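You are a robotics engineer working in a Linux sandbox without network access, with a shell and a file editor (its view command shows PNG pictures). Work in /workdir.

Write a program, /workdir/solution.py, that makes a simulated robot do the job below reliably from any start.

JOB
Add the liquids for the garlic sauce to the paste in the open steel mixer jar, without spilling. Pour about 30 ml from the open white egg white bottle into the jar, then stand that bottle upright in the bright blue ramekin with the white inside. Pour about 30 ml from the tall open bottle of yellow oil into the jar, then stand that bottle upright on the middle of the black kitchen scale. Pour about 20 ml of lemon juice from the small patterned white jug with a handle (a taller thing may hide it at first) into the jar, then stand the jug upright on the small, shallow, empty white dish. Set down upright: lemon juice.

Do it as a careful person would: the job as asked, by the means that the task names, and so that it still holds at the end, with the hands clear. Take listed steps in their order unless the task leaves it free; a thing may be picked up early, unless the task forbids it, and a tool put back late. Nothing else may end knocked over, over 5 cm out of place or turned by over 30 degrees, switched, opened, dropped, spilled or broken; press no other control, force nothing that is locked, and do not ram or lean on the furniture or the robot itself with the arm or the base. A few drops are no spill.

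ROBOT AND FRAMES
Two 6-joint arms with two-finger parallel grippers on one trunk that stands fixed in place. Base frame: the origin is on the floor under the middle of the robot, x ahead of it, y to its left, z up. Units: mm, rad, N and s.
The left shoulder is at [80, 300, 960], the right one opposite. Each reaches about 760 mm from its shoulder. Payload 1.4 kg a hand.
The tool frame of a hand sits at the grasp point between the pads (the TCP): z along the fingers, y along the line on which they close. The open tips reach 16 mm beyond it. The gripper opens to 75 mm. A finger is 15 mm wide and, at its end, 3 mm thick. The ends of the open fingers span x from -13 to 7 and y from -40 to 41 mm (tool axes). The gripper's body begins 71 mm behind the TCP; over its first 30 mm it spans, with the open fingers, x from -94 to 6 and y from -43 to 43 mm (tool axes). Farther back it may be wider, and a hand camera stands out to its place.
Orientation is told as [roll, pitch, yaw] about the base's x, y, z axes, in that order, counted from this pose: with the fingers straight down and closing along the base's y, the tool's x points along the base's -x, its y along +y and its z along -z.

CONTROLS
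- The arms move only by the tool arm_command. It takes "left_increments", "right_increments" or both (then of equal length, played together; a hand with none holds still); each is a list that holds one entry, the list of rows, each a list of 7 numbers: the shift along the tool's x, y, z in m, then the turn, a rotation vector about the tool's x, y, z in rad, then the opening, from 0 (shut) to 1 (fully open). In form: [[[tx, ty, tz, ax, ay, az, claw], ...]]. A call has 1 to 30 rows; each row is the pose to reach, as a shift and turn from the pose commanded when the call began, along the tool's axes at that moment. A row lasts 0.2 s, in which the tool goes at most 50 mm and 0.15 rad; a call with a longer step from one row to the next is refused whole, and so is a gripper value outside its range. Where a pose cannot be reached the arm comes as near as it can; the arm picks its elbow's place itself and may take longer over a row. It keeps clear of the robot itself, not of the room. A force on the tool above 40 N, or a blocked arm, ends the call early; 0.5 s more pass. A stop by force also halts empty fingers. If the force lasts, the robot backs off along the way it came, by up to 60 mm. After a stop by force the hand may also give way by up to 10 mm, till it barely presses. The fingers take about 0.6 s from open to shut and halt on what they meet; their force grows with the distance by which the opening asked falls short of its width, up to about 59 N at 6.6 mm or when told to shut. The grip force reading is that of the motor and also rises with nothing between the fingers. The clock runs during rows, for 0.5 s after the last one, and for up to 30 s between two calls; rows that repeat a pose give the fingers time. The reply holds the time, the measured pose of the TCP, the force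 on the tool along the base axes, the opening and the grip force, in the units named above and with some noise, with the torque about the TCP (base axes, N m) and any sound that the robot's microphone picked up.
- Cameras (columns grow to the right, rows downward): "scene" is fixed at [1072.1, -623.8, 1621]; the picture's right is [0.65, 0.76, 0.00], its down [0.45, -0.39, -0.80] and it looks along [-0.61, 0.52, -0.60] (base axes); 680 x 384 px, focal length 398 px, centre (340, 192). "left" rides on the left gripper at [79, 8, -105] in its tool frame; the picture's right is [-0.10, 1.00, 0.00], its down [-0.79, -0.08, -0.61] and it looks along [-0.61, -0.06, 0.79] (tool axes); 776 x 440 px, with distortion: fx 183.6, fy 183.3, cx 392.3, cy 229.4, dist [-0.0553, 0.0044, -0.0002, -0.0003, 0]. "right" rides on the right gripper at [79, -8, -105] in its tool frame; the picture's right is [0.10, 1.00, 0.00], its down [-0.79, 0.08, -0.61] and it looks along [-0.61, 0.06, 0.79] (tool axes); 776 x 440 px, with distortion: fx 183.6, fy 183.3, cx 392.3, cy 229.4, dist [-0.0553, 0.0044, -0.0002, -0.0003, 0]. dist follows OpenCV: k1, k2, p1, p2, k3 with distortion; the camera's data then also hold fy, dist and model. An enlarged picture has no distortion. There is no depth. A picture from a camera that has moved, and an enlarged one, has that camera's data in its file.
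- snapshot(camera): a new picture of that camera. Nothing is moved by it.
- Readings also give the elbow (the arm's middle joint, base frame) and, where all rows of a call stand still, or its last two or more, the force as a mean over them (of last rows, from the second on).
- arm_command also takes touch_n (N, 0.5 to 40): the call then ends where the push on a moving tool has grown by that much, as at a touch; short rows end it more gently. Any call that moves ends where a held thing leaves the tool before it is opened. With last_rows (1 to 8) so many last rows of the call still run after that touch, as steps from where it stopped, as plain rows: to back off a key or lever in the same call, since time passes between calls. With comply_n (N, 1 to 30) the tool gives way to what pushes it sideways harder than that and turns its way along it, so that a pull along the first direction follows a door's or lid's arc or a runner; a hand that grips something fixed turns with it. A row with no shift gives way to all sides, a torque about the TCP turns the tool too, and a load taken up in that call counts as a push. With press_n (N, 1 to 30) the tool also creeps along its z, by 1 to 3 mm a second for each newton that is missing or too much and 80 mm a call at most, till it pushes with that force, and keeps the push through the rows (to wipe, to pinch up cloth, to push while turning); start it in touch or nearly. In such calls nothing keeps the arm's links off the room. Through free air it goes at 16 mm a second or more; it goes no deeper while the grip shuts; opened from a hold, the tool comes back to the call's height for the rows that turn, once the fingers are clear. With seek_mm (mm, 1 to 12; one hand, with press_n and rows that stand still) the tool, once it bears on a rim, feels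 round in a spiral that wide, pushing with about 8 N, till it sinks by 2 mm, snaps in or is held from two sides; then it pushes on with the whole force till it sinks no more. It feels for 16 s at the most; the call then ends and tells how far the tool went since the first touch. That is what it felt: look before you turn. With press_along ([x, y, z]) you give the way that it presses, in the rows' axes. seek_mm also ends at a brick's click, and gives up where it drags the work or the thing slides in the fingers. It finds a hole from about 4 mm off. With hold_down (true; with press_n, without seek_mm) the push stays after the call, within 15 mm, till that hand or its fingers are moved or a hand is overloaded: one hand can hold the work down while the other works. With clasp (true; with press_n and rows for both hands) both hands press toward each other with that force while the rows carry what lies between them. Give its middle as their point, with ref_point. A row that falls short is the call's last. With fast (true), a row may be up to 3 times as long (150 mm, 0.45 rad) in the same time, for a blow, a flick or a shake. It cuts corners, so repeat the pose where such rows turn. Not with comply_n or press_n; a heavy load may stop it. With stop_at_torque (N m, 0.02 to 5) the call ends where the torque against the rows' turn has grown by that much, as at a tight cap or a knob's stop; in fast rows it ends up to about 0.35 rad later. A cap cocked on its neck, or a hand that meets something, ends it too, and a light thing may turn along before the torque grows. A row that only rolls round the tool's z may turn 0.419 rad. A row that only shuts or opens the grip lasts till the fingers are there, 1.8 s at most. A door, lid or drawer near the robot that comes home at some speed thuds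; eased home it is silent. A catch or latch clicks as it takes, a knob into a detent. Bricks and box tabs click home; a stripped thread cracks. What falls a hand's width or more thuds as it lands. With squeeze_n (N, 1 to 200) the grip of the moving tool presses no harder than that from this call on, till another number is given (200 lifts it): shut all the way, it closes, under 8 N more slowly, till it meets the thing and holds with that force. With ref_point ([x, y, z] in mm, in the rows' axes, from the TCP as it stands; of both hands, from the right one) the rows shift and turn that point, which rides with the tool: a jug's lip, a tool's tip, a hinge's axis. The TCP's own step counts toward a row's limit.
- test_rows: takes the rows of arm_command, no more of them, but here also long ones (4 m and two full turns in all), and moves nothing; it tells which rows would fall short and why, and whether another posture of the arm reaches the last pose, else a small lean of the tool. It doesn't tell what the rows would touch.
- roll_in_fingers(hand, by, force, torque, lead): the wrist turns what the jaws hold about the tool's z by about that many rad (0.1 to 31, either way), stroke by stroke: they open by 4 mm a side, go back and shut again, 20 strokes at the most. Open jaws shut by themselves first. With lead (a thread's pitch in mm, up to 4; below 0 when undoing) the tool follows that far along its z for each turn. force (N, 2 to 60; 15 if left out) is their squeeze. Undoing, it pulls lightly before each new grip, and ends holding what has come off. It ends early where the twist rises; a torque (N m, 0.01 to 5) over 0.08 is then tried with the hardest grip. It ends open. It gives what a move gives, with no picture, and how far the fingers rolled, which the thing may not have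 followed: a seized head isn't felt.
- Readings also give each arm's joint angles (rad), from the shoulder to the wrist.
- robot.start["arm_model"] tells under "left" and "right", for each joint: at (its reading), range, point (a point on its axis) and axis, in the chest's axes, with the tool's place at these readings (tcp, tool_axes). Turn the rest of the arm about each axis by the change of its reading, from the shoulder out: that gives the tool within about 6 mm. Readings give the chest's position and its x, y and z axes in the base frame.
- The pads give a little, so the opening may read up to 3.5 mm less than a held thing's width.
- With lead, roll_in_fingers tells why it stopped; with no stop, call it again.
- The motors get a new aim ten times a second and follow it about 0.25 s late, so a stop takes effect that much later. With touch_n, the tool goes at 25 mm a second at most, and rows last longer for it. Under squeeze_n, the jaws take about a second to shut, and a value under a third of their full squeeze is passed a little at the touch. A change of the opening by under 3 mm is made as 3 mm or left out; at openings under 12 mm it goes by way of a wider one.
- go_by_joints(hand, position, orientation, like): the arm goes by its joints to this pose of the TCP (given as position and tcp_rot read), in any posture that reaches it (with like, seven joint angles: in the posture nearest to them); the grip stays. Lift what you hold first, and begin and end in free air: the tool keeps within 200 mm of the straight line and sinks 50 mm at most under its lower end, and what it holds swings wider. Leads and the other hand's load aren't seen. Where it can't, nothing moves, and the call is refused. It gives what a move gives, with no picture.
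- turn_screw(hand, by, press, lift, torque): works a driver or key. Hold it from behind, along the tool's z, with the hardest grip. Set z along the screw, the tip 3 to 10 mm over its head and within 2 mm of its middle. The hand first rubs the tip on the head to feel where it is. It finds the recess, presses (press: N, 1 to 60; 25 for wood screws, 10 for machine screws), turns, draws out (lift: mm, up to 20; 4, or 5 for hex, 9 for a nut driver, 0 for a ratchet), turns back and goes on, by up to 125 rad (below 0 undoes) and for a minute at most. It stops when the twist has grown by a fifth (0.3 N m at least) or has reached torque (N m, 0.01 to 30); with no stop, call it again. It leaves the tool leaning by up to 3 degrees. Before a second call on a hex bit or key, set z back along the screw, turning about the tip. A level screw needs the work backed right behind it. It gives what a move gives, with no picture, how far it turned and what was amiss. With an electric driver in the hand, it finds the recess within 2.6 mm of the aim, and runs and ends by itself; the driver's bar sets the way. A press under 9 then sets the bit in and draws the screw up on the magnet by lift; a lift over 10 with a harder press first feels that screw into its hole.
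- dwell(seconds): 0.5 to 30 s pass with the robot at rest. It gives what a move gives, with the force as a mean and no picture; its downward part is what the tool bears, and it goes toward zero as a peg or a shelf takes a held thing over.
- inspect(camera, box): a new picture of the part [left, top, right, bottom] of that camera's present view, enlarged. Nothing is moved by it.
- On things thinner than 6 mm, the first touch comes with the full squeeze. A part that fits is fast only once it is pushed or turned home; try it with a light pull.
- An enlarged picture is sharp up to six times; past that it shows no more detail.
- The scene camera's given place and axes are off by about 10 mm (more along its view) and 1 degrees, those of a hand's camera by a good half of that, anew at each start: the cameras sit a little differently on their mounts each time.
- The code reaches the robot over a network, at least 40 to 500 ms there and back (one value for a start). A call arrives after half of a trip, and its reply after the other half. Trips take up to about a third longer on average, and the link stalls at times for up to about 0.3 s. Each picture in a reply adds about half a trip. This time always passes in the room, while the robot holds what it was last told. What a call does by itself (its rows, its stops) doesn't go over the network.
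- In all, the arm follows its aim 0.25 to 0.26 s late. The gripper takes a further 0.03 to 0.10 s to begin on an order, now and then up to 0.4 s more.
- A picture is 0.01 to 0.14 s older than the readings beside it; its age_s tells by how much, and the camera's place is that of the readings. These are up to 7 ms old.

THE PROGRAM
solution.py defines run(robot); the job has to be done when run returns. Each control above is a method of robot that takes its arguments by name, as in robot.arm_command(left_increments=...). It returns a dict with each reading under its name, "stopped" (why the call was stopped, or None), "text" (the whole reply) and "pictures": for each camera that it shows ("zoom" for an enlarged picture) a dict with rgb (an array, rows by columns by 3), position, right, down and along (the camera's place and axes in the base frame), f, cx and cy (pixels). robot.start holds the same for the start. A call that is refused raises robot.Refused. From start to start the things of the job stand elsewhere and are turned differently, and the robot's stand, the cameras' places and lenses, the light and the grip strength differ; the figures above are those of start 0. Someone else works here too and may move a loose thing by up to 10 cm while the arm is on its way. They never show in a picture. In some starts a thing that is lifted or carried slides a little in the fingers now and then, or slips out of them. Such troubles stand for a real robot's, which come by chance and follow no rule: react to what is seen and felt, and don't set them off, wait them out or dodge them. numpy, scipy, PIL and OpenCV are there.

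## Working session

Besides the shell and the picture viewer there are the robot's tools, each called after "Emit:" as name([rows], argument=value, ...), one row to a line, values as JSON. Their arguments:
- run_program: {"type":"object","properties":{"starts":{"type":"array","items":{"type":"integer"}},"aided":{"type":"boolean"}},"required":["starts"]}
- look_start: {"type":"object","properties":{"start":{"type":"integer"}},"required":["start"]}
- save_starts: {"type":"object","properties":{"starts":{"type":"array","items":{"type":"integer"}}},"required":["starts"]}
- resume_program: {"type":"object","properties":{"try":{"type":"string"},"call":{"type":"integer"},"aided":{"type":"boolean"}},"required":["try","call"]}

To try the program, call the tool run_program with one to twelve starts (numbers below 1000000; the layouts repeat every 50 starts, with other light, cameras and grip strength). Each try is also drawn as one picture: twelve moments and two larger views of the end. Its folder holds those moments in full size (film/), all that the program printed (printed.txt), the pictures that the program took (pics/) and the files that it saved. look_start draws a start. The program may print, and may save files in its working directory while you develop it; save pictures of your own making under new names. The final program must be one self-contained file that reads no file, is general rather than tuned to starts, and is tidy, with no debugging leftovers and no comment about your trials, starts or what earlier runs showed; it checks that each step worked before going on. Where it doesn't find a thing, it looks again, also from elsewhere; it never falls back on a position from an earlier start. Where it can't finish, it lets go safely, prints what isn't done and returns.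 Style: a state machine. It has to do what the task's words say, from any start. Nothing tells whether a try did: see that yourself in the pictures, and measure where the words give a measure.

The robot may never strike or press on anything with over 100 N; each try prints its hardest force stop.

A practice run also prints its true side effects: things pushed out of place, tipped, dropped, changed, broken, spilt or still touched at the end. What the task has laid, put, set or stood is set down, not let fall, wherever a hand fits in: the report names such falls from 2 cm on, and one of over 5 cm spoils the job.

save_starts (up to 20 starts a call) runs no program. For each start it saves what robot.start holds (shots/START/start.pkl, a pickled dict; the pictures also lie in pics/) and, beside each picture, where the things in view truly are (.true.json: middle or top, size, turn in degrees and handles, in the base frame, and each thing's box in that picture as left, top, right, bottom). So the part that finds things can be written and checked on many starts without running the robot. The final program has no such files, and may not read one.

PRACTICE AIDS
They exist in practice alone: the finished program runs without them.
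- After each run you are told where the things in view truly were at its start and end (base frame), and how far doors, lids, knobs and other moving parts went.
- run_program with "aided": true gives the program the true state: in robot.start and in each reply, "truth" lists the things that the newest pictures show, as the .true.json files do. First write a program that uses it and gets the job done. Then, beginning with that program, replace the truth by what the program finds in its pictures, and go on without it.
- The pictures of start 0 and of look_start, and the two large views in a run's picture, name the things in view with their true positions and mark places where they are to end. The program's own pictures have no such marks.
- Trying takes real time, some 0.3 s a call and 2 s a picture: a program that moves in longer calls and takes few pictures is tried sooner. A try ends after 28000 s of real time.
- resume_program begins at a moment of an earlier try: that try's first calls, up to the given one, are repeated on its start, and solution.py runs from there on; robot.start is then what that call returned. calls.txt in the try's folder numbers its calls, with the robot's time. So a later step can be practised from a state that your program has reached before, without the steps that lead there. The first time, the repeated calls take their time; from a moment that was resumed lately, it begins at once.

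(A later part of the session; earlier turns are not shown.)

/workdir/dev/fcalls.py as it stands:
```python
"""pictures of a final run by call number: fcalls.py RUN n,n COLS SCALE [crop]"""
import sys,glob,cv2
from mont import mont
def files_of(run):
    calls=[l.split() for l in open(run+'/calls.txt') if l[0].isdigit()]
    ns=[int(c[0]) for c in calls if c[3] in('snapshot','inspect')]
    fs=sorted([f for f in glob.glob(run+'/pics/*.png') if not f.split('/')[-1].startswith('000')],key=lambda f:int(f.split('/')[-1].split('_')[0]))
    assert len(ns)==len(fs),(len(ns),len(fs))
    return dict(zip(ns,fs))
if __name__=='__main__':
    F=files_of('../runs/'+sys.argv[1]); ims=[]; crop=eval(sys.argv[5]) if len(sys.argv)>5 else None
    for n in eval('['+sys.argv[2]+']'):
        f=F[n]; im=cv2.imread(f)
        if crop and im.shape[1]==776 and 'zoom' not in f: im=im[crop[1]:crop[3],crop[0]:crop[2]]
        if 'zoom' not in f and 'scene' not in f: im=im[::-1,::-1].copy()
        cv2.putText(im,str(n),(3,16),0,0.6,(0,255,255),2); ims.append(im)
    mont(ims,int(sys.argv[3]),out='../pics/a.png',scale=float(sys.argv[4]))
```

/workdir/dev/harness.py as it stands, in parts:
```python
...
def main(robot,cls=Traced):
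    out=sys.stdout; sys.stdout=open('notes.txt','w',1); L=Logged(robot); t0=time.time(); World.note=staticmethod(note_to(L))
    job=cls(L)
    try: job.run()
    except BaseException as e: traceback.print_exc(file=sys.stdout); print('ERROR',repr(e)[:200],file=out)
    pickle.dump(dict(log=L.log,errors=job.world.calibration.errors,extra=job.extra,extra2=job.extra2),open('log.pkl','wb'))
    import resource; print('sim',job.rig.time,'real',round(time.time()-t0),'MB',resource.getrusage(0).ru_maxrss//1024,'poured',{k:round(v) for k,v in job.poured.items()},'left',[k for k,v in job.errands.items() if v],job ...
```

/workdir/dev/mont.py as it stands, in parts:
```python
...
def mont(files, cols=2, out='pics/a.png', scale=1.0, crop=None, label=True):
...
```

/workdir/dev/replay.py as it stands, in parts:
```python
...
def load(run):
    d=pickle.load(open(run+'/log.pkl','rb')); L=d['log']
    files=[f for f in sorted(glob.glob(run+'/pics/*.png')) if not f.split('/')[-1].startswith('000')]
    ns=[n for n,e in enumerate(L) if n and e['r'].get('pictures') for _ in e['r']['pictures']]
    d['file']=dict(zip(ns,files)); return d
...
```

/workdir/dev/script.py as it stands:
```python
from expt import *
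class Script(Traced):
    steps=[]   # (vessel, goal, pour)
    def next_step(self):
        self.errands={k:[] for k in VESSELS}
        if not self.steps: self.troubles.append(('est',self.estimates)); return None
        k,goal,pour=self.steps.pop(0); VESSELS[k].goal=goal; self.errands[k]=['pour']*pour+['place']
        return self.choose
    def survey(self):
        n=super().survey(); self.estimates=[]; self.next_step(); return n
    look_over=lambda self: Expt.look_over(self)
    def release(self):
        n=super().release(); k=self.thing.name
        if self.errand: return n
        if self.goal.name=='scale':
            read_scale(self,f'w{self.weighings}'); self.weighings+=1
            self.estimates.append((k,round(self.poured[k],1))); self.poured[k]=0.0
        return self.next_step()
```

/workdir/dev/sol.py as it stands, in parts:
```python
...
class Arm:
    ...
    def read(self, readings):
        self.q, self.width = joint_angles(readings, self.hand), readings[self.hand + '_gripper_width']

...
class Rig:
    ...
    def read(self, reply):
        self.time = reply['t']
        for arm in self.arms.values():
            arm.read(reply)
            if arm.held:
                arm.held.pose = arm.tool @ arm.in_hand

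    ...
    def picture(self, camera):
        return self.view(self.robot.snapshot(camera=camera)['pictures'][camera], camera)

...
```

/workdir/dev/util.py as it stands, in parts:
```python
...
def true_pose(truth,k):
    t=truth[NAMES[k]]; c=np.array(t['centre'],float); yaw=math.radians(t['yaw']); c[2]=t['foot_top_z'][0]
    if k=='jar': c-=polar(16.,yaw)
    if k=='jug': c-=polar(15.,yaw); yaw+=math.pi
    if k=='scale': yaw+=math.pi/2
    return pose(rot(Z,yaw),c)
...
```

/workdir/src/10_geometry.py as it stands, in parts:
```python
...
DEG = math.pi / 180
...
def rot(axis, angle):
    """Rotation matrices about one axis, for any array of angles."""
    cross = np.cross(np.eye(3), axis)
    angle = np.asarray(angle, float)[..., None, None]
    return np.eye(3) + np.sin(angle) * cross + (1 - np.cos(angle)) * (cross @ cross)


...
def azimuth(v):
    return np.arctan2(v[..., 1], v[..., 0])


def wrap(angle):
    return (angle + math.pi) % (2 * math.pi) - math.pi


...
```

View /workdir/pics/a.png

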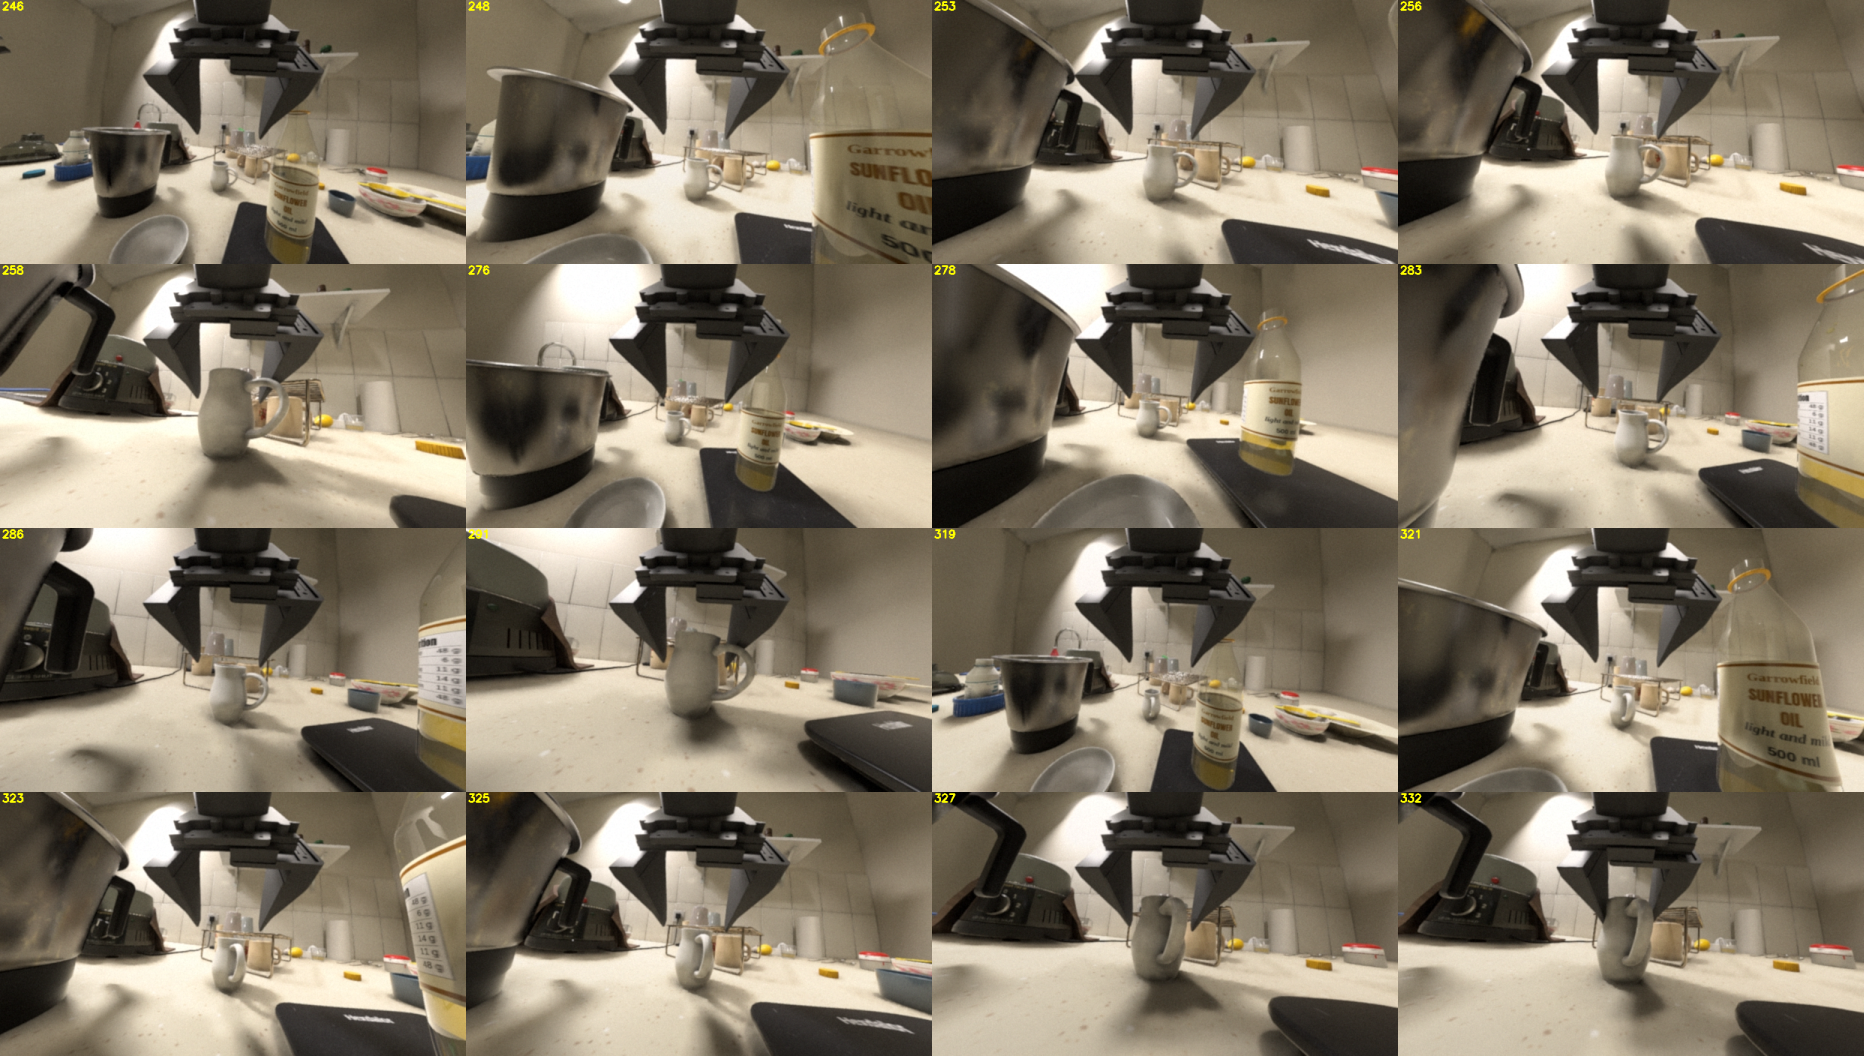

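```bash
cd /workdir/dev; for s in 34 35 36 37 39; do echo; echo $s; awk '{print $1,$2,$4}' ../runs/035_start$s/calls.txt | tail -150 | tr '\n' ';' | sed 's/arm_command/A/g; s/snapshot/S/g; s/inspect/I/g' | sed 's/ [0-9.]* \([ASI]\);/\1 /g'; done
```

```text
34
241I 242I 243I 244A 245I 246I 247I 248I 249I 250A 251A 252A 253A 254I 255I 256I 257S 258S 259S 260A 261S 262I 263S 264S 265A 266S 267A 268S 269A 270S 271A 272A 273A 274A 275A 276A 277S 278A 279I 280I 281I 282S 283S 284A 285S 286A 287S 288A 289S 290A 291A 292S 293I 294S 295S 296A 297S 298A 299A 300A 301A 302S 303A 304S 305I 306I 307I 308S 309S 310A 311S 312A 313S 314A 315A 316S 317A 318S 319A 320S 321I 322A 323I 324A 325I 326A 327I 328A 329I 330A 331I 332I 333I 334A 335I 336I 337I 338A 339I 340I 341I 342A 343I 344I 345I 346A 347I 348I 349I 350A 351I 352I 353I 354A 355I 356I 357I 358A 359I 360A 361A 362A 363A 364I 365I 366I 367S 368S 369S 370A 371S 372I 373S 374S 375A 376S 377A 378S 379A 380S 381A 382A 383A 384A 385A 386A 387A 388A 389S 390A 
35
174I 175A 176I 177A 178I 179A 180I 181A 182I 183I 184I 185A 186I 187I 188I 189A 190I 191I 192I 193A 194I 195I 196I 197I 198A 199A 200A 201A 202I 203I 204I 205S 206S 207S 208A 209S 210I 211S 212S 213A 214S 215A 216S 217A 218S 219A 220A 221A 222A 223A 224A 225A 226A 227S 228A 229I 230I 231I 232S 233S 234A 235S 236A 237S 238A 239S 240A 241A 242S 243A 244S 245A 246A 247S 248A 249S 250I 251I 252I 253S 254S 255A 256S 257A 258S 259A 260A 261S 262A 263S 264A 265S 266I 267A 268I 269A 270I 271I 272A 273I 274A 275I 276A 277I 278A 279I 280A 281I 282I 283I 284A 285I 286I 287I 288A 289I 290I 291I 292A 293I 294I 295I 296A 297I 298A 299A 300A 301A 302I 303I 304I 305S 306S 307S 308A 309S 310A 311S 312A 313S 314A 315A 316A 317A 318A 319A 320A 321A 322S 323A 
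36
221A 222I 223I 224I 225I 226I 227A 228I 229I 230I 231I 232I 233A 234I 235I 236A 237A 238A 239A 240I 241I 242I 243S 244S 245S 246A 247S 248A 249S 250A 251S 252A 253S 254A 255A 256A 257A 258A 259A 260A 261A 262A 263S 264A 265I 266I 267I 268S 269S 270A 271S 272A 273S 274A 275S 276A 277S 278A 279S 280A 281A 282S 283A 284S 285I 286I 287I 288S 289S 290A 291S 292A 293S 294A 295A 296S 297A 298S 299A 300S 301I 302A 303I 304A 305I 306A 307I 308A 309I 310I 311I 312A 313I 314I 315I 316A 317I 318I 319I 320A 321I 322I 323I 324A 325I 326I 327I 328A 329I 330I 331I 332A 333I 334I 335I 336A 337I 338I 339I 340I 341I 342I 343I 344I 345I 346A 347A 348A 349A 350I 351I 352I 353S 354S 355S 356A 357S 358A 359S 360A 361S 362A 363A 364A 365A 366A 367A 368A 369S 370A 
37
293A 294A 295I 296I 297I 298S 299S 300S 301A 302S 303A 304S 305A 306S 307A 308S 309A 310A 311A 312A 313A 314A 315A 316S 317A 318I 319I 320I 321S 322S 323A 324S 325A 326S 327A 328S 329A 330A 331S 332A 333S 334A 335A 336A 337A 338S 339A 340S 341I 342I 343I 344S 345S 346A 347S 348A 349S 350A 351A 352S 353A 354S 355A 356S 357I 358A 359I 360A 361I 362A 363I 364A 365I 366A 367I 368A 369I 370I 371I 372A 373I 374I 375I 376A 377I 378I 379I 380A 381I 382I 383I 384A 385I 386I 387I 388A 389I 390I 391I 392A 393I 394I 395I 396A 397I 398I 399I 400A 401I 402I 403I 404I 405I 406I 407I 408I 409I 410I 411I 412I 413A 414I 415A 416A 417A 418A 419I 420I 421I 422S 423S 424S 425A 426S 427A 428S 429A 430S 431A 432A 433A 434A 435A 436A 437A 438A 439A 440A 441S 442A 
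39
243A 244A 245A 246A 247A 248A 249A 250A 251S 252A 253I 254I 255I 256S 257S 258A 259S 260A 261S 262A 263S 264A 265A 266A 267S 268A 269S 270I 271S 272S 273A 274A 275I 276I 277I 278S 279S 280I 281I 282I 283A 284S 285I 286A 287A 288S 289I 290A 291I 292I 293I 294S 295S 296A 297S 298A 299S 300A 301S 302A 303S 304A 305S 306A 307A 308S 309I 310S 311S 312A 313S 314I 315I 316I 317S 318S 319A 320S 321A 322S 323A 324A 325S 326A 327S 328A 329S 330I 331A 332I 333A 334I 335A 336I 337A 338I 339A 340I 341I 342I 343A 344I 345I 346I 347A 348I 349I 350I 351A 352I 353I 354I 355A 356I 357I 358I 359A 360I 361I 362I 363A 364I 365A 366A 367A 368A 369I 370I 371I 372S 373S 374S 375A 376S 377A 378S 379A 380S 381A 382A 383A 384A 385A 386A 387A 388S 389I 390S 391S 392A 
```

```bash
cd /workdir/dev; python3 fcalls.py 035_start39 261,263,267,269,270,277,299,301,303,305,308,313 4 0.6; cp ../pics/a.png ../pics/b.png; python3 fcalls.py 035_start38 249,259,260,261,265,266,287,292,293,294,298,299 4 0.6
```

```text
(no output)
```

View /workdir/pics/b.png

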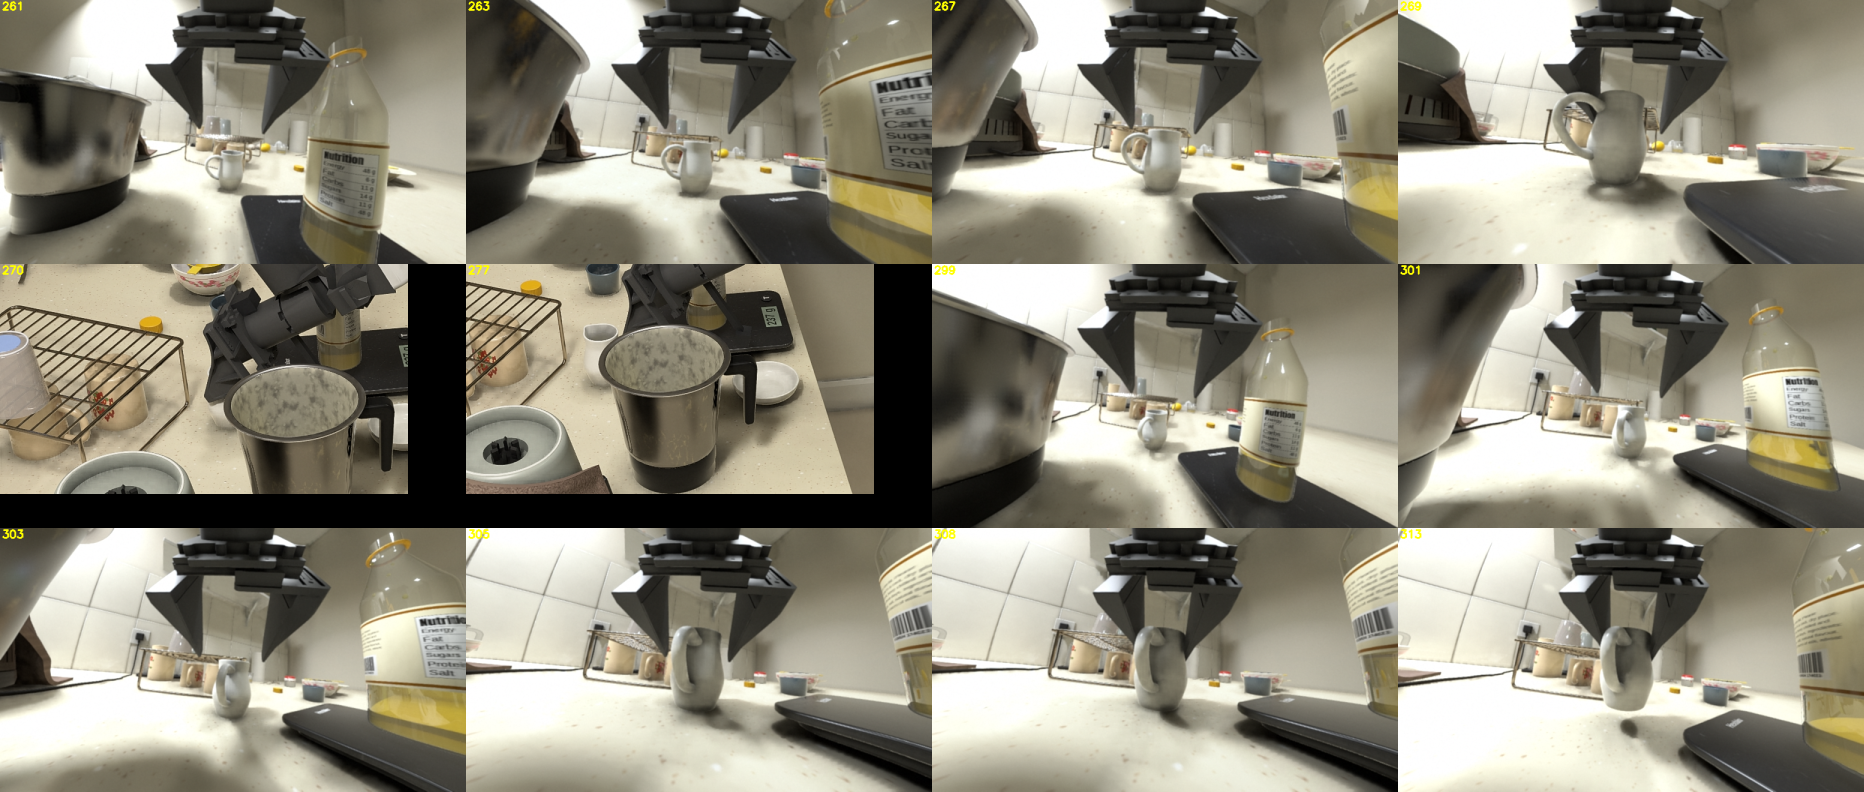

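View /workdir/pics/a.png

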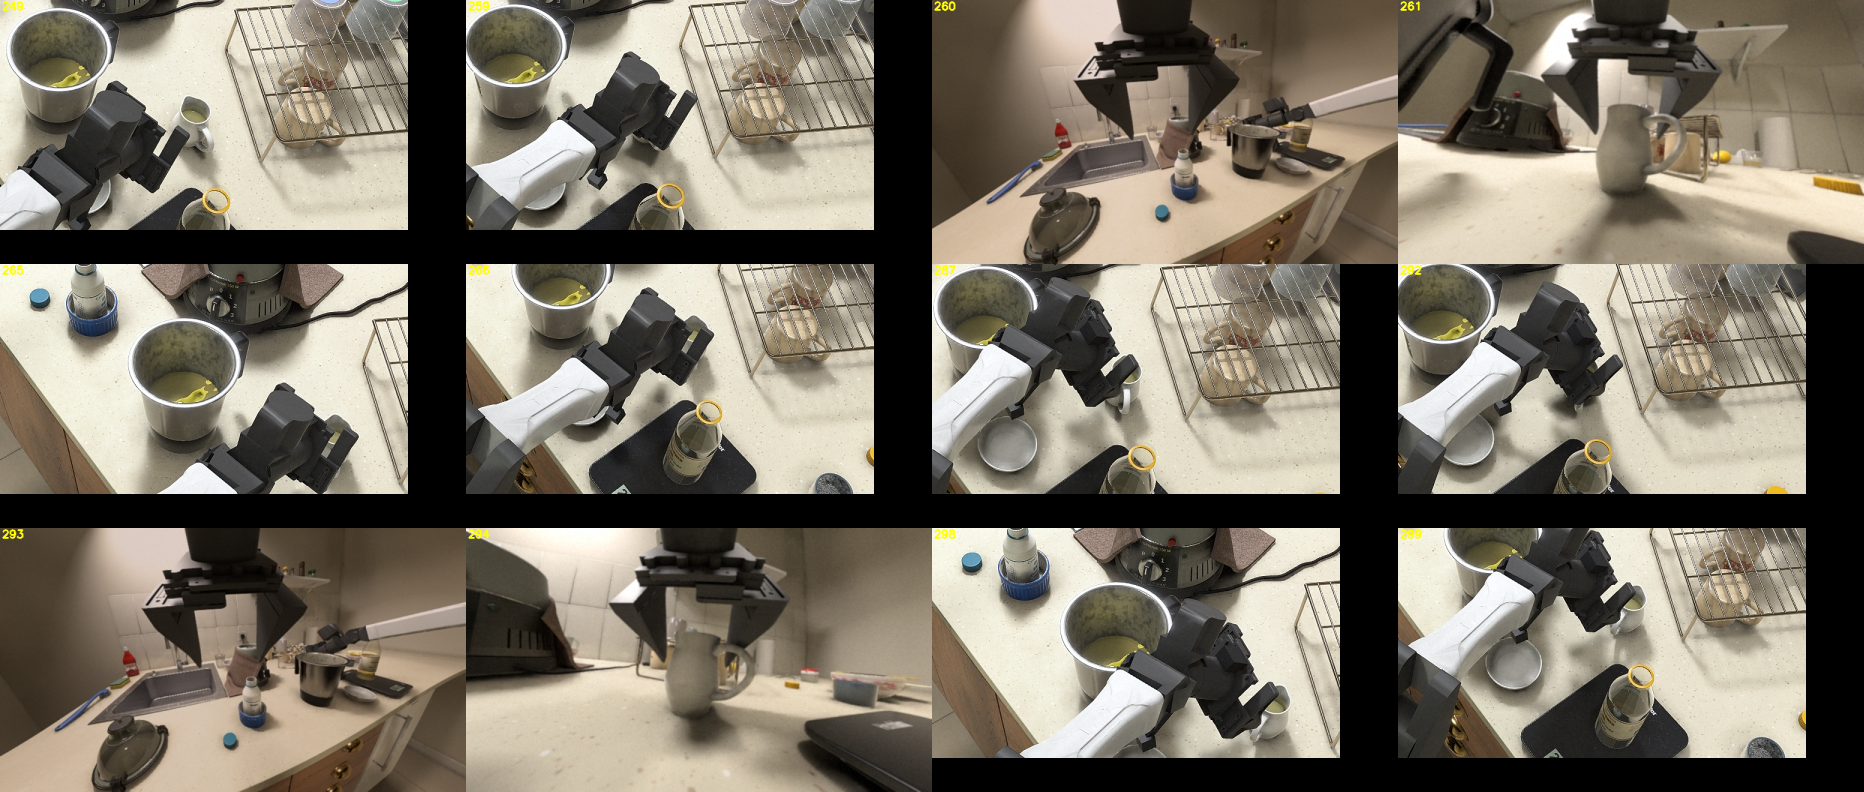

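```bash
cd /workdir/dev; cat > t_z2.py <<'E'
from fcalls import *
ims=[]
for r,n in(('38',256),('38',258),('38',291),('38',332),('39',267),('39',269),('39',305),('39',308)):
    im=cv2.imread(files_of('../runs/035_start'+r)[n])[::-1,::-1][100:340,260:520]; im=cv2.resize(im,None,fx=1.8,fy=1.8,interpolation=cv2.INTER_CUBIC)
    im=(255*(im/255.)**.7).astype('uint8'); cv2.putText(im,f'{r} {n}',(3,16),0,0.6,(0,255,255),2); ims.append(im)
mont(ims,4,out='../pics/a.png',scale=1)
E
python3 t_z2.py; ls ../runs/035_start38/pics | head -8; cat ../runs/035_start38/pics/$(ls ../runs/035_start38/pics | grep json | tail -1)
```

```text
000_left.json
000_left.png
000_right.json
000_right.png
000_scene.json
000_scene.png
003_left.json
003_left.png
{"position": [253.0, -233.4, 990.1], "right": [-0.3343, 0.9372, -0.0991], "down": [-0.2336, 0.0194, 0.9721], "along": [0.9131, 0.3482, 0.2124], "f": 183.6, "cx": 392.3, "cy": 229.4, "fy": 183.3, "dist": [-0.0553, 0.0044, -0.0002, -0.0003, 0], "model": "radial", "age_s": 0.066}
```

View /workdir/pics/a.png

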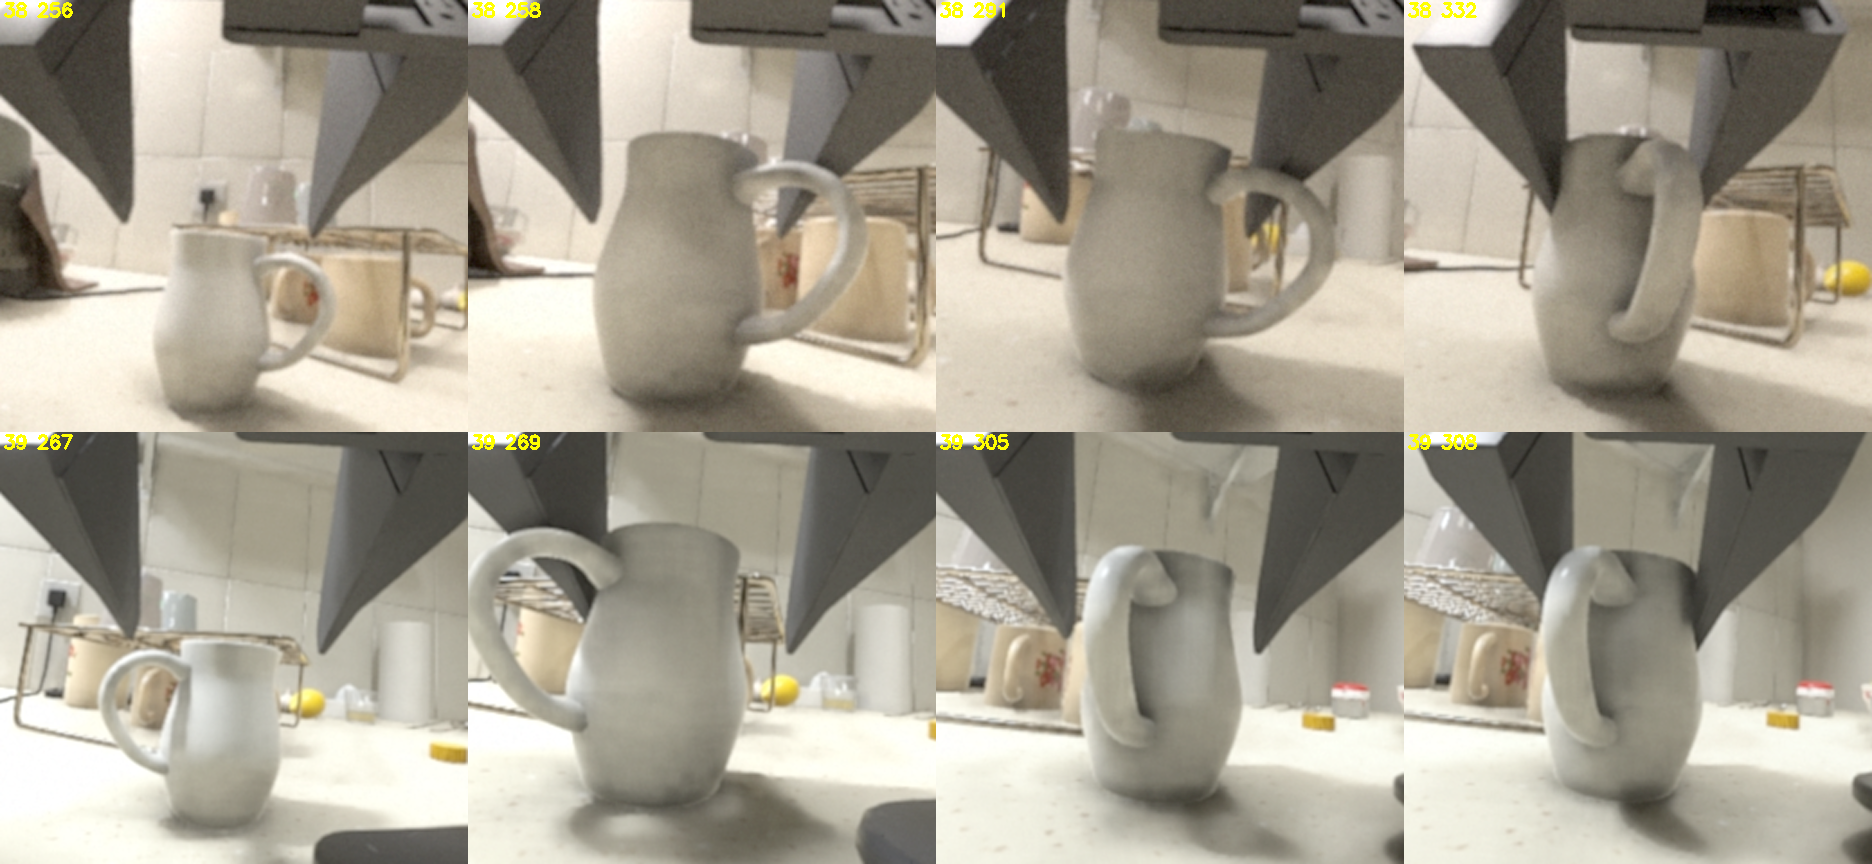

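```bash
cd /workdir; cat dev/harness.py | head -80; grep -h -A14 "grip .* right" runs/027_start14/printed.txt | tail -22 | cut -c1-200
```

```text
"""Development wrapper: logs every call, prints notes, compares with the truth."""
import sys, os, time, pickle, traceback
import sol
from sol import *
from util import true_pose, NAMES
np.set_printoptions(precision=1, suppress=True, linewidth=200)
import re; START=int((re.search(r'start(\d+)',os.getcwd()) or [0,0])[1])
def fmt(w):
    if isinstance(w,(float,np.floating)): return f'{w:.2f}'
    if isinstance(w,list): return '['+' '.join(map(fmt,w))+']'
    return str(w)
class Logged:
    def __init__(s,robot):
        s.robot=robot; s.start=robot.start; s.log=[]; s.truth={}; s.Refused=robot.Refused; s.n=0; s.keep('start',{},robot.start)
    def keep(s,name,kw,r):
        for t in r.get('truth') or []: s.truth[t['name']]=t
        s.log.append(dict(name=name,kw=kw,r={k:(v if k!='pictures' else {c:{a:b for a,b in p.items() if a!='rgb'} for c,p in v.items()}) for k,v in r.items() if k!='text'}))
    def __getattr__(s,name):
        def call(**kw):
            r=getattr(s.robot,name)(**kw); s.n+=1; s.keep(name,kw,r)
            if r.get('stopped'): print(s.n,'   STOPPED',r['stopped'])
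            for k in r:
                if 'out of reach' in k or 'short' in k: print(s.n,'   REACH',k[:40],str(r[k])[:90])
            return r
        return call
def note_to(L):
    def note(*w): print(f'{L.n:3d}',' '.join(map(fmt,w)),flush=True)
    return note
def compare(job,L):
    known=[t for t in job.world.others() if NAMES.get(t.name) in L.truth]
    if not known: return
    E=np.array([difference(t.pose,true_pose(L.truth,t.name)) for t in known]); m=np.median(E[:,:2],0)
    print('   vs truth: shift',m,' '.join(f'{t.name}{e[:2]-m}'+(f'{e[5]/DEG:.0f}d' if t.shape.turnable else '') for t,e in zip(known,E)),'missing',[t.name for t in job.things.values() if t.pose is None])
class Traced(Job):
    last=None; troubles=()
    def __init__(self,L):
        super().__init__(L); self.L=L; self.extra=[]; self.extra2=[]; self.troubles=[]; self.weighings=0
    def enter(self,state):
        if state.__name__!=self.last and {state.__name__,self.last}!={'pour','measure'}: self.note('STATE',state.__name__,self.rig.time)
        if self.last=='survey': compare(self,self.L)
        self.last=state.__name__
    def trace(self):
        e=sys.exc_info()[1]; self.troubles.append(f'{self.L.n} {self.last}: {str(e)[:70]}')
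        if not isinstance(e,Failed): traceback.print_exc(file=sys.stdout)
    twice=()
    def record(self,kind,flow=None):
        rig,w,d=self.rig,self.watch,self.dose; tilt=lean(self.thing.pose)/DEG
        if kind=='ready':
            self.second=None
            if self.thing.name in self.twice: self.second=self.by_hand if w is not self.by_hand else self.watch_from(self.first_view,self.scene_view(self.things['jar'].pose[:3,3]))
            self.ns={id(x):next(n for n in range(self.L.n,0,-1) if self.L.log[n]['kw'].get('camera')==x.wide.camera and self.L.log[n]['name']=='inspect') for x in (w,self.second) if x}
        for w,book in (w,self.extra),(self.second,self.extra2):
            if w is None: continue
            e=dict(kind=kind,name=self.thing.name,n=self.L.n,cycle=self.weighings,t=rig.time,began=rig.began,pause=rig.pause,tilt=tilt,hand=self.arm.hand,camera=w.wide.camera)
            if kind=='ready':
                v=w.gauge.view; e.update(kind='gauge',n=self.ns[id(w)],pose=v.pose,focal=v.focal,centre=v.centre,lip=w.gauge.lip,jar=shift(w.offset)@self.things['jar'].pose)
            if kind=='shot':
                if w is self.second:
                    try: f2=w.width()[0]
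                    except Failed: f2=-1.
                    self.note('      second',f2,'rows',w.gauge.rows); e['n']=self.L.n
                else: self.note('   t',d.time,'cmd',self.tilt,'tilt',tilt,'flow',flow,'model',d.mean(d.flow),'poured',d.mean(d.poured),'fill',d.mean(d.filling),'rows',w.gauge.rows)
                v,parts=w.last
                e.update(at=d.time,age=v.age,vessel=self.thing.pose.copy(),lip=self.way.lip_at(self.arm.tool)+w.offset,pose=v.pose,focal=v.focal,centre=v.centre,weight=self.arm.weight,q=self.arm.q,parts=[p.astype(np.float32) for p in parts],flow=flow)
            book.append(e)
def main(robot,cls=Traced):
    out=sys.stdout; sys.stdout=open('notes.txt','w',1); L=Logged(robot); t0=time.time(); World.note=staticmethod(note_to(L))
    job=cls(L)
    try: job.run()
    except BaseException as e: traceback.print_exc(file=sys.stdout); print('ERROR',repr(e)[:200],file=out)
    pickle.dump(dict(log=L.log,errors=job.world.calibration.errors,extra=job.extra,extra2=job.extra2),open('log.pkl','wb'))
    import resource; print('sim',job.rig.time,'real',round(time.time()-t0),'MB',resource.getrusage(0).ru_maxrss//1024,'poured',{k:round(v) for k,v in job.poured.items()},'left',[k for k,v in job.errands.items() if v],job.troubles,file=out); sys.stdout=out
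```

```bash
cd /workdir/dev; cat > t_push2.py <<'E'
from util import *
import re
for r in sorted(glob.glob('../runs/0[23]*')):
    if not os.path.exists(r+'/notes.txt') or not os.path.exists(r+'/log.pkl'): continue
    L=open(r+'/notes.txt').read().splitlines(); log=None
    for i,l in enumerate(L):
        m=re.match(r'\s*(\d+) grip (\S+) (\w+) (\S+) (\d+) (\d+)',l)
        if not m or int(m[5])>68: continue
        log=log or pickle.load(open(r+'/log.pkl','rb'))['log']; b=float(m[4])
        def jug(n):
            for e in log[:n+1][::-1]:
                for t in e['r'].get('truth') or []:
                    if t['name']=='lemon juice jug': return true_pose({t['name']:t},'jug')
        rest=L[i+1:i+14]; k=next((j for j,x in enumerate(rest) if 'STATE close' in x or 'STATE recover' in x),None)
        if k is None: continue
        n1=int(rest[k].split()[0]); A,B=jug(int(m[1])),jug(n1)
        if A is None or A[2,3]>905: continue
        o=[wrap(azimuth(-T[:3,0])-b*DEG)/DEG for T in(A,B)]; d=rot(Z,-b*DEG)@(B-A)[:3,3]
        print(r[8:].ljust(13),m[3],'b %4.0f h %s dip %s off %5.0f -> %5.0f moved %s'%(b,m[5],m[6],*o,d.round()),'RECOVER' if 'recover' in rest[k] else '')
E
python3 t_push2.py 2>&1 | sort -k10,10g | awk '{print}' | tail -70
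```

```text
           ^^
    if not os.path.exists(r+'/notes.txt') or not os.path.exists(r+'/log.pkl'): continue
  File "/workdir/dev/t_push2.py", line 4, in <module>
NameError: name 'os' is not defined. Did you forget to import 'os'?
Traceback (most recent call last):
```

```bash
cd /workdir/dev; sed -i 's/^import re$/import re,os,glob,pickle/' t_push2.py; python3 t_push2.py 2>&1 | sort -k10,10g | tail -70
```

```text
034_start33   right b   13 h 67 dip 20 off  -103 ->   -48 moved [  5. -11.   0.] 
030_start65   right b   16 h 64 dip 43 off   -99 ->   -42 moved [ -3. -13.   0.] 
032_start32   right b    8 h 64 dip 28 off   -98 ->   -45 moved [  7. -10.   0.] 
032_start33   right b    8 h 64 dip 28 off   -98 ->   -45 moved [ 7. -8.  0.] 
034_start32   right b    8 h 65 dip 23 off   -98 ->   -40 moved [  8. -11.   0.] 
027_start18   right b    4 h 64 dip 28 off   -94 ->   -40 moved [ 4. -9.  0.] 
022_start3    right b    3 h 65 dip 23 off   -91 ->   -37 moved [  7. -12.   0.] 
023_start53   right b    3 h 64 dip 28 off   -91 ->   -38 moved [  8. -10.   0.] 
025_start153  right b    3 h 65 dip 23 off   -91 ->   -43 moved [  8. -10.   0.] 
027_start15   right b    6 h 64 dip 28 off   -89 ->   -44 moved [ 5. -9.  0.] 
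023_start5    right b   -4 h 65 dip 23 off   -87 ->   -43 moved [  7. -10.   0.] 
029_start29   right b    4 h 65 dip 23 off   -87 ->   -87 moved [0. 0. 0.] RECOVER
027_start14   right b  -16 h 65 dip 23 off   -74 ->   -42 moved [ 6. -6.  0.] 
027_start4    right b  -16 h 64 dip 35 off   -74 ->   -45 moved [ 5. -6.  0.] 
030_start24   right b  -22 h 64 dip 28 off   -73 ->   -48 moved [ 4. -6.  0.] 
026_start25   right b  -28 h 65 dip 23 off   -62 ->   -55 moved [ 1. -2.  0.] 
027_start16   right b  -28 h 65 dip 23 off   -62 ->   -55 moved [ 1. -1.  0.] 
023_start5    right b    4 h 65 dip 23 off   -55 ->   -46 moved [ 1. -3.  0.] 
023_start5    right b    5 h 65 dip 23 off   -47 ->   -45 moved [ 1. -0.  0.] 
029_start29   right b  -38 h 65 dip 23 off   -45 ->   -42 moved [ 1. -1.  0.] 
029_start23   right b  -41 h 65 dip 23 off   -41 ->   -41 moved [0. 0. 0.] 
029_start26   right b  -10 h 64 dip 35 off    -9 ->    -9 moved [0. 0. 0.] RECOVER
026_start62   right b    8 h 64 dip 35 off     7 ->     7 moved [0. 0. 0.] 
021_start28   right b    7 h 64 dip 28 off    42 ->    42 moved [0. 0. 0.] 
021_start28   right b    7 h 65 dip 23 off    42 ->    42 moved [0. 0. 0.] 
023_start11   right b    3 h 64 dip 28 off    46 ->    43 moved [0. 2. 0.] 
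025_start61   right b    3 h 65 dip 23 off    47 ->    45 moved [-0.  0.  0.] 
021_start10   right b  -24 h 65 dip 23 off    50 ->    50 moved [0. 0. 0.] 
022_start6    right b   29 h 64 dip 43 off    52 ->    43 moved [1. 2. 0.] 
030_start56   right b   29 h 64 dip 43 off    52 ->    40 moved [2. 3. 0.] 
029_start27   right b   29 h 64 dip 28 off    54 ->    54 moved [0. 0. 0.] RECOVER
030_start67   right b   59 h 64 dip 43 off    55 ->    41 moved [2. 4. 0.] 
032_start30   right b    6 h 64 dip 28 off    70 ->    58 moved [2. 2. 0.] 
026_start78   right b   17 h 64 dip 35 off    72 ->    66 moved [1. 1. 0.] 
029_start27   right b    9 h 65 dip 23 off    74 ->    43 moved [5. 7. 0.] 
025_start8    right b    5 h 65 dip 23 off    79 ->    47 moved [6. 8. 0.] 
032_start31   right b   10 h 64 dip 28 off    80 ->    42 moved [5. 8. 0.] 
034_start31   right b   10 h 64 dip 28 off    80 ->    43 moved [6. 7. 0.] 
021_start28   right b    7 h 64 dip 28 off    82 ->    43 moved [5. 8. 0.] 
027_start20   right b   -4 h 65 dip 23 off    87 ->    47 moved [5. 8. 0.] 
023_start11   right b    2 h 65 dip 23 off    97 ->    49 moved [ 6. 10.  0.] 
025_start61   right b    2 h 65 dip 23 off    97 ->    45 moved [ 7. 12.  0.] RECOVER
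029_start26   right b  -11 h 64 dip 28 off   103 ->    43 moved [ 3. 12.  0.] 
030_start26   right b  -11 h 64 dip 28 off   103 ->    46 moved [ 5. 10.  0.] 
027_start17   right b    4 h 65 dip 23 off   110 ->    49 moved [ 8. 12.  0.] 
021_start10   right b  -30 h 65 dip 23 off   111 ->    54 moved [ 5. 12.  0.] RECOVER
029_start26   right b  -23 h 64 dip 35 off   115 ->   115 moved [0. 0. 0.] RECOVER
027_start21   right b    6 h 65 dip 23 off   176 ->   176 moved [0. 0. 0.] 
```

```bash
cd /workdir; cat > solution.py <<'E'
import sys; sys.path.insert(0,'/workdir/dev')
from script import *
Script.steps=[('oil','scale',0)]
def run(robot): main(robot,Script)
E
cat dev/t_plan.py; cat dev/util.py; ls shots | tr '\n' ' '
```

```text
from util import *
import sys
class Fake:
    def __init__(s,start): s.start=start
def rig_of(n):
    s,tr=load_shot(n); g=Rig(Fake(s))
    for k,th in g.world.things.items():
        if NAMES[k] in tr: th.pose=true_pose(tr,k)
    for h,a in g.arms.items(): a.q=np.array(LOOKOUTS[0])
    o=true_pose(tr,'scale')[:3,3]-[480,-350,0]
    cyl=lambda x,y,r0,r1,h: np.vstack([circle(r0+(r1-r0)*z/h,z) for z in np.linspace(0,h,2+h//8)]+[circle(r,h) for r in np.arange(4,r1,8)])+o+[x,y,0]
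    g.extra={k:cKDTree(v) for k,v in dict(mixer=cyl(750,150,105,90,196),cap=cyl(450,350,18,18,16),lid=cyl(490,600,85,50,110),salt=cyl(650,-515,30,30,42),rack=block((-134,134),(-144,144),(0,102))@rot(Z,-120*DEG).T+o+[892,-268,0]).items()}
    return g
def near(g,sp,poses,tag):
    P=densely(poses); pts=apply(P,np.vstack([sp.hand,sp.load])).reshape(-1,3)
    return ''.join(f' [{tag} {k} {d:.0f}]' for k,t in g.extra.items() for d in [t.query(pts,distance_upper_bound=40)[0].min()] if d<22)
if __name__=='__main__':
  for n in eval(sys.argv[1]):
    g=rig_of(n); T=g.world.things
    if any(t.pose is None for t in T.values()): print(n,'incomplete',[t.name for t in T.values() if t.pose is None]); continue
    line=[]
    for k,v in VESSELS.items():
        t0=time.time(); a=g.arms['left' if k=='egg' else 'right']; w=g.other(a); th=T[k]
        m,b,h,d=best_grip(g,a,th,('pour','place')); G=grip_pose(th,b,h,d); gp,cost=pushed_handle(th,b,13); ih=inv(G)@pose(gp[:3,:3],th.pose[:3,3]); op=2*th.shape.radius_at(h)
        way=[drawn_back(G,85),G,shift(polar(7*cost,b))@G,*lift_off(a,G,T[v.goal])]; s0=Space(g,a,(th,))
        room=s0.room_along(way); r=[Space(g,a).route(a.tool,way[0])]; txt=near(g,s0,[a.tool,*(r[0] or []),*way],'grasp')
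        a.q=a.joints(lift_off(a,G,T[v.goal])[1])[0]; out=azimuth(th.pose[:3,3]-arm_base(a.hand)); th.pose=a.tool@ih
        sp=Space(g,a,(),th,ih,op); pm,p=best_pour(sp,T['jar']); lm,st=best_placing(g,a,th,ih,T[v.goal])
        if p is None: line.append(k+' NO POUR'); continue
        W=watching_pose(g,w,p,[]); r.append(Space(g,w).route(w.tool,W)); txt+=near(g,Space(g,w),[w.tool,*(r[1] or [W])],'watch'); w.q=w.joints(W)[0]; sp=Space(g,a,(),th,ih,op)
        P=p.tools(np.linspace(0,v.steepest,9)); r+=[sp.route(a.tool,P[0]),sp.route(P[0],raised(st@inv(ih),70))]
        txt+=near(g,sp,[a.tool,*(r[2] or []),*P],'pour')+near(g,sp,[P[0],*(r[3] or []),st@inv(ih)],'place')
        gap=p.stream_gap(cKDTree(np.vstack(hand_parts(a.hand,op,4))))
        line.append(f"{k} sw{(b-out)/DEG:.0f} d{d} r{room:.0f} a{wrap(p.spin-azimuth(inv(ih)[:3,2]))/DEG:.0f} n{p.nearer} g{p.gap} s{gap:.0f} pm{pm:.0f} lm{lm:.0f} {watching_pose.last}"+''.join(f' NO{i}' for i,x in enumerate(r) if x is None)+txt)
        th.pose=st; a.q=a.joints(drawn_back(st@inv(ih),70))[0]
    print(n,' | '.join(line),flush=True)
from sol import *
from data import *
from mont import mont
import time
np.set_printoptions(precision=2, suppress=True, linewidth=170)
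NAMES={'egg':'egg white bottle','oil':'oil bottle','jug':'lemon juice jug','jar':'steel mixer jar','ramekin':'ramekin','dish':'dip dish','scale':'kitchen scale'}
def true_pose(truth,k):
    t=truth[NAMES[k]]; c=np.array(t['centre'],float); yaw=math.radians(t['yaw']); c[2]=t['foot_top_z'][0]
    if k=='jar': c-=polar(16.,yaw)
    if k=='jug': c-=polar(15.,yaw); yaw+=math.pi
    if k=='scale': yaw+=math.pi/2
    return pose(rot(Z,yaw),c)
def draw(view,items,scale=1,crop=None,step=2.5):
    im=view.rgb[...,::-1].copy()
    if crop is not None: x0,y0,x1,y1=crop; im=im[y0:y1,x0:x1]
    else: x0=y0=0
    im=cv2.resize(im,None,fx=scale,fy=scale,interpolation=cv2.INTER_CUBIC)
    for shape,T,*col in items:
        rows=shape.edges(apply(inv(T),view.eye),step); uv=view.pixels(apply(T,rows[:,:3]))
        for p in (uv-[x0,y0]+0.5)*scale-0.5:
            if np.abs(p).max()<5000: cv2.circle(im,tuple(np.round(p*4).astype(int)),4,col[0] if col else (0,0,255),-1,cv2.LINE_AA,2)
    return im
def closeup(view,shape,T,size=420,step=3,extra=()):
    rows=shape.edges(apply(inv(T),view.eye),3); uv=view.pixels(apply(T,rows[:,:3]))
    c=(uv.min(0)+uv.max(0))/2; r=(uv.max(0)-uv.min(0)).max()*0.58+3
    x0,y0=np.maximum(c-r,0).astype(int); x1,y1=np.minimum(c+r,view.size).astype(int)
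    if x1<=x0+2 or y1<=y0+2: return np.zeros((size,size,3),np.uint8)
    im=draw(view,[(shape,T),*extra],size/(2*r+1),(x0,y0,x1,y1),step)
    return im if view.camera=='scene' else im[::-1,::-1].copy()
0 1 10 11 12 13 14 15 16 17 18 19 2 20 21 22 23 24 25 26 27 28 29 3 4 5 6 7 8 9 
```

Emit:
save_starts(starts=[34,35,36,37,38,39])

```text
shots/34: start.pkl, pics/000_scene.true.json, pics/000_right.true.json, pics/000_left.true.json
shots/35: start.pkl, pics/000_scene.true.json, pics/000_right.true.json, pics/000_left.true.json
shots/36: start.pkl, pics/000_scene.true.json, pics/000_right.true.json, pics/000_left.true.json
shots/37: start.pkl, pics/000_scene.true.json, pics/000_right.true.json, pics/000_left.true.json
shots/38: start.pkl, pics/000_scene.true.json, pics/000_right.true.json, pics/000_left.true.json
shots/39: start.pkl, pics/000_scene.true.json, pics/000_right.true.json, pics/000_left.true.json
```

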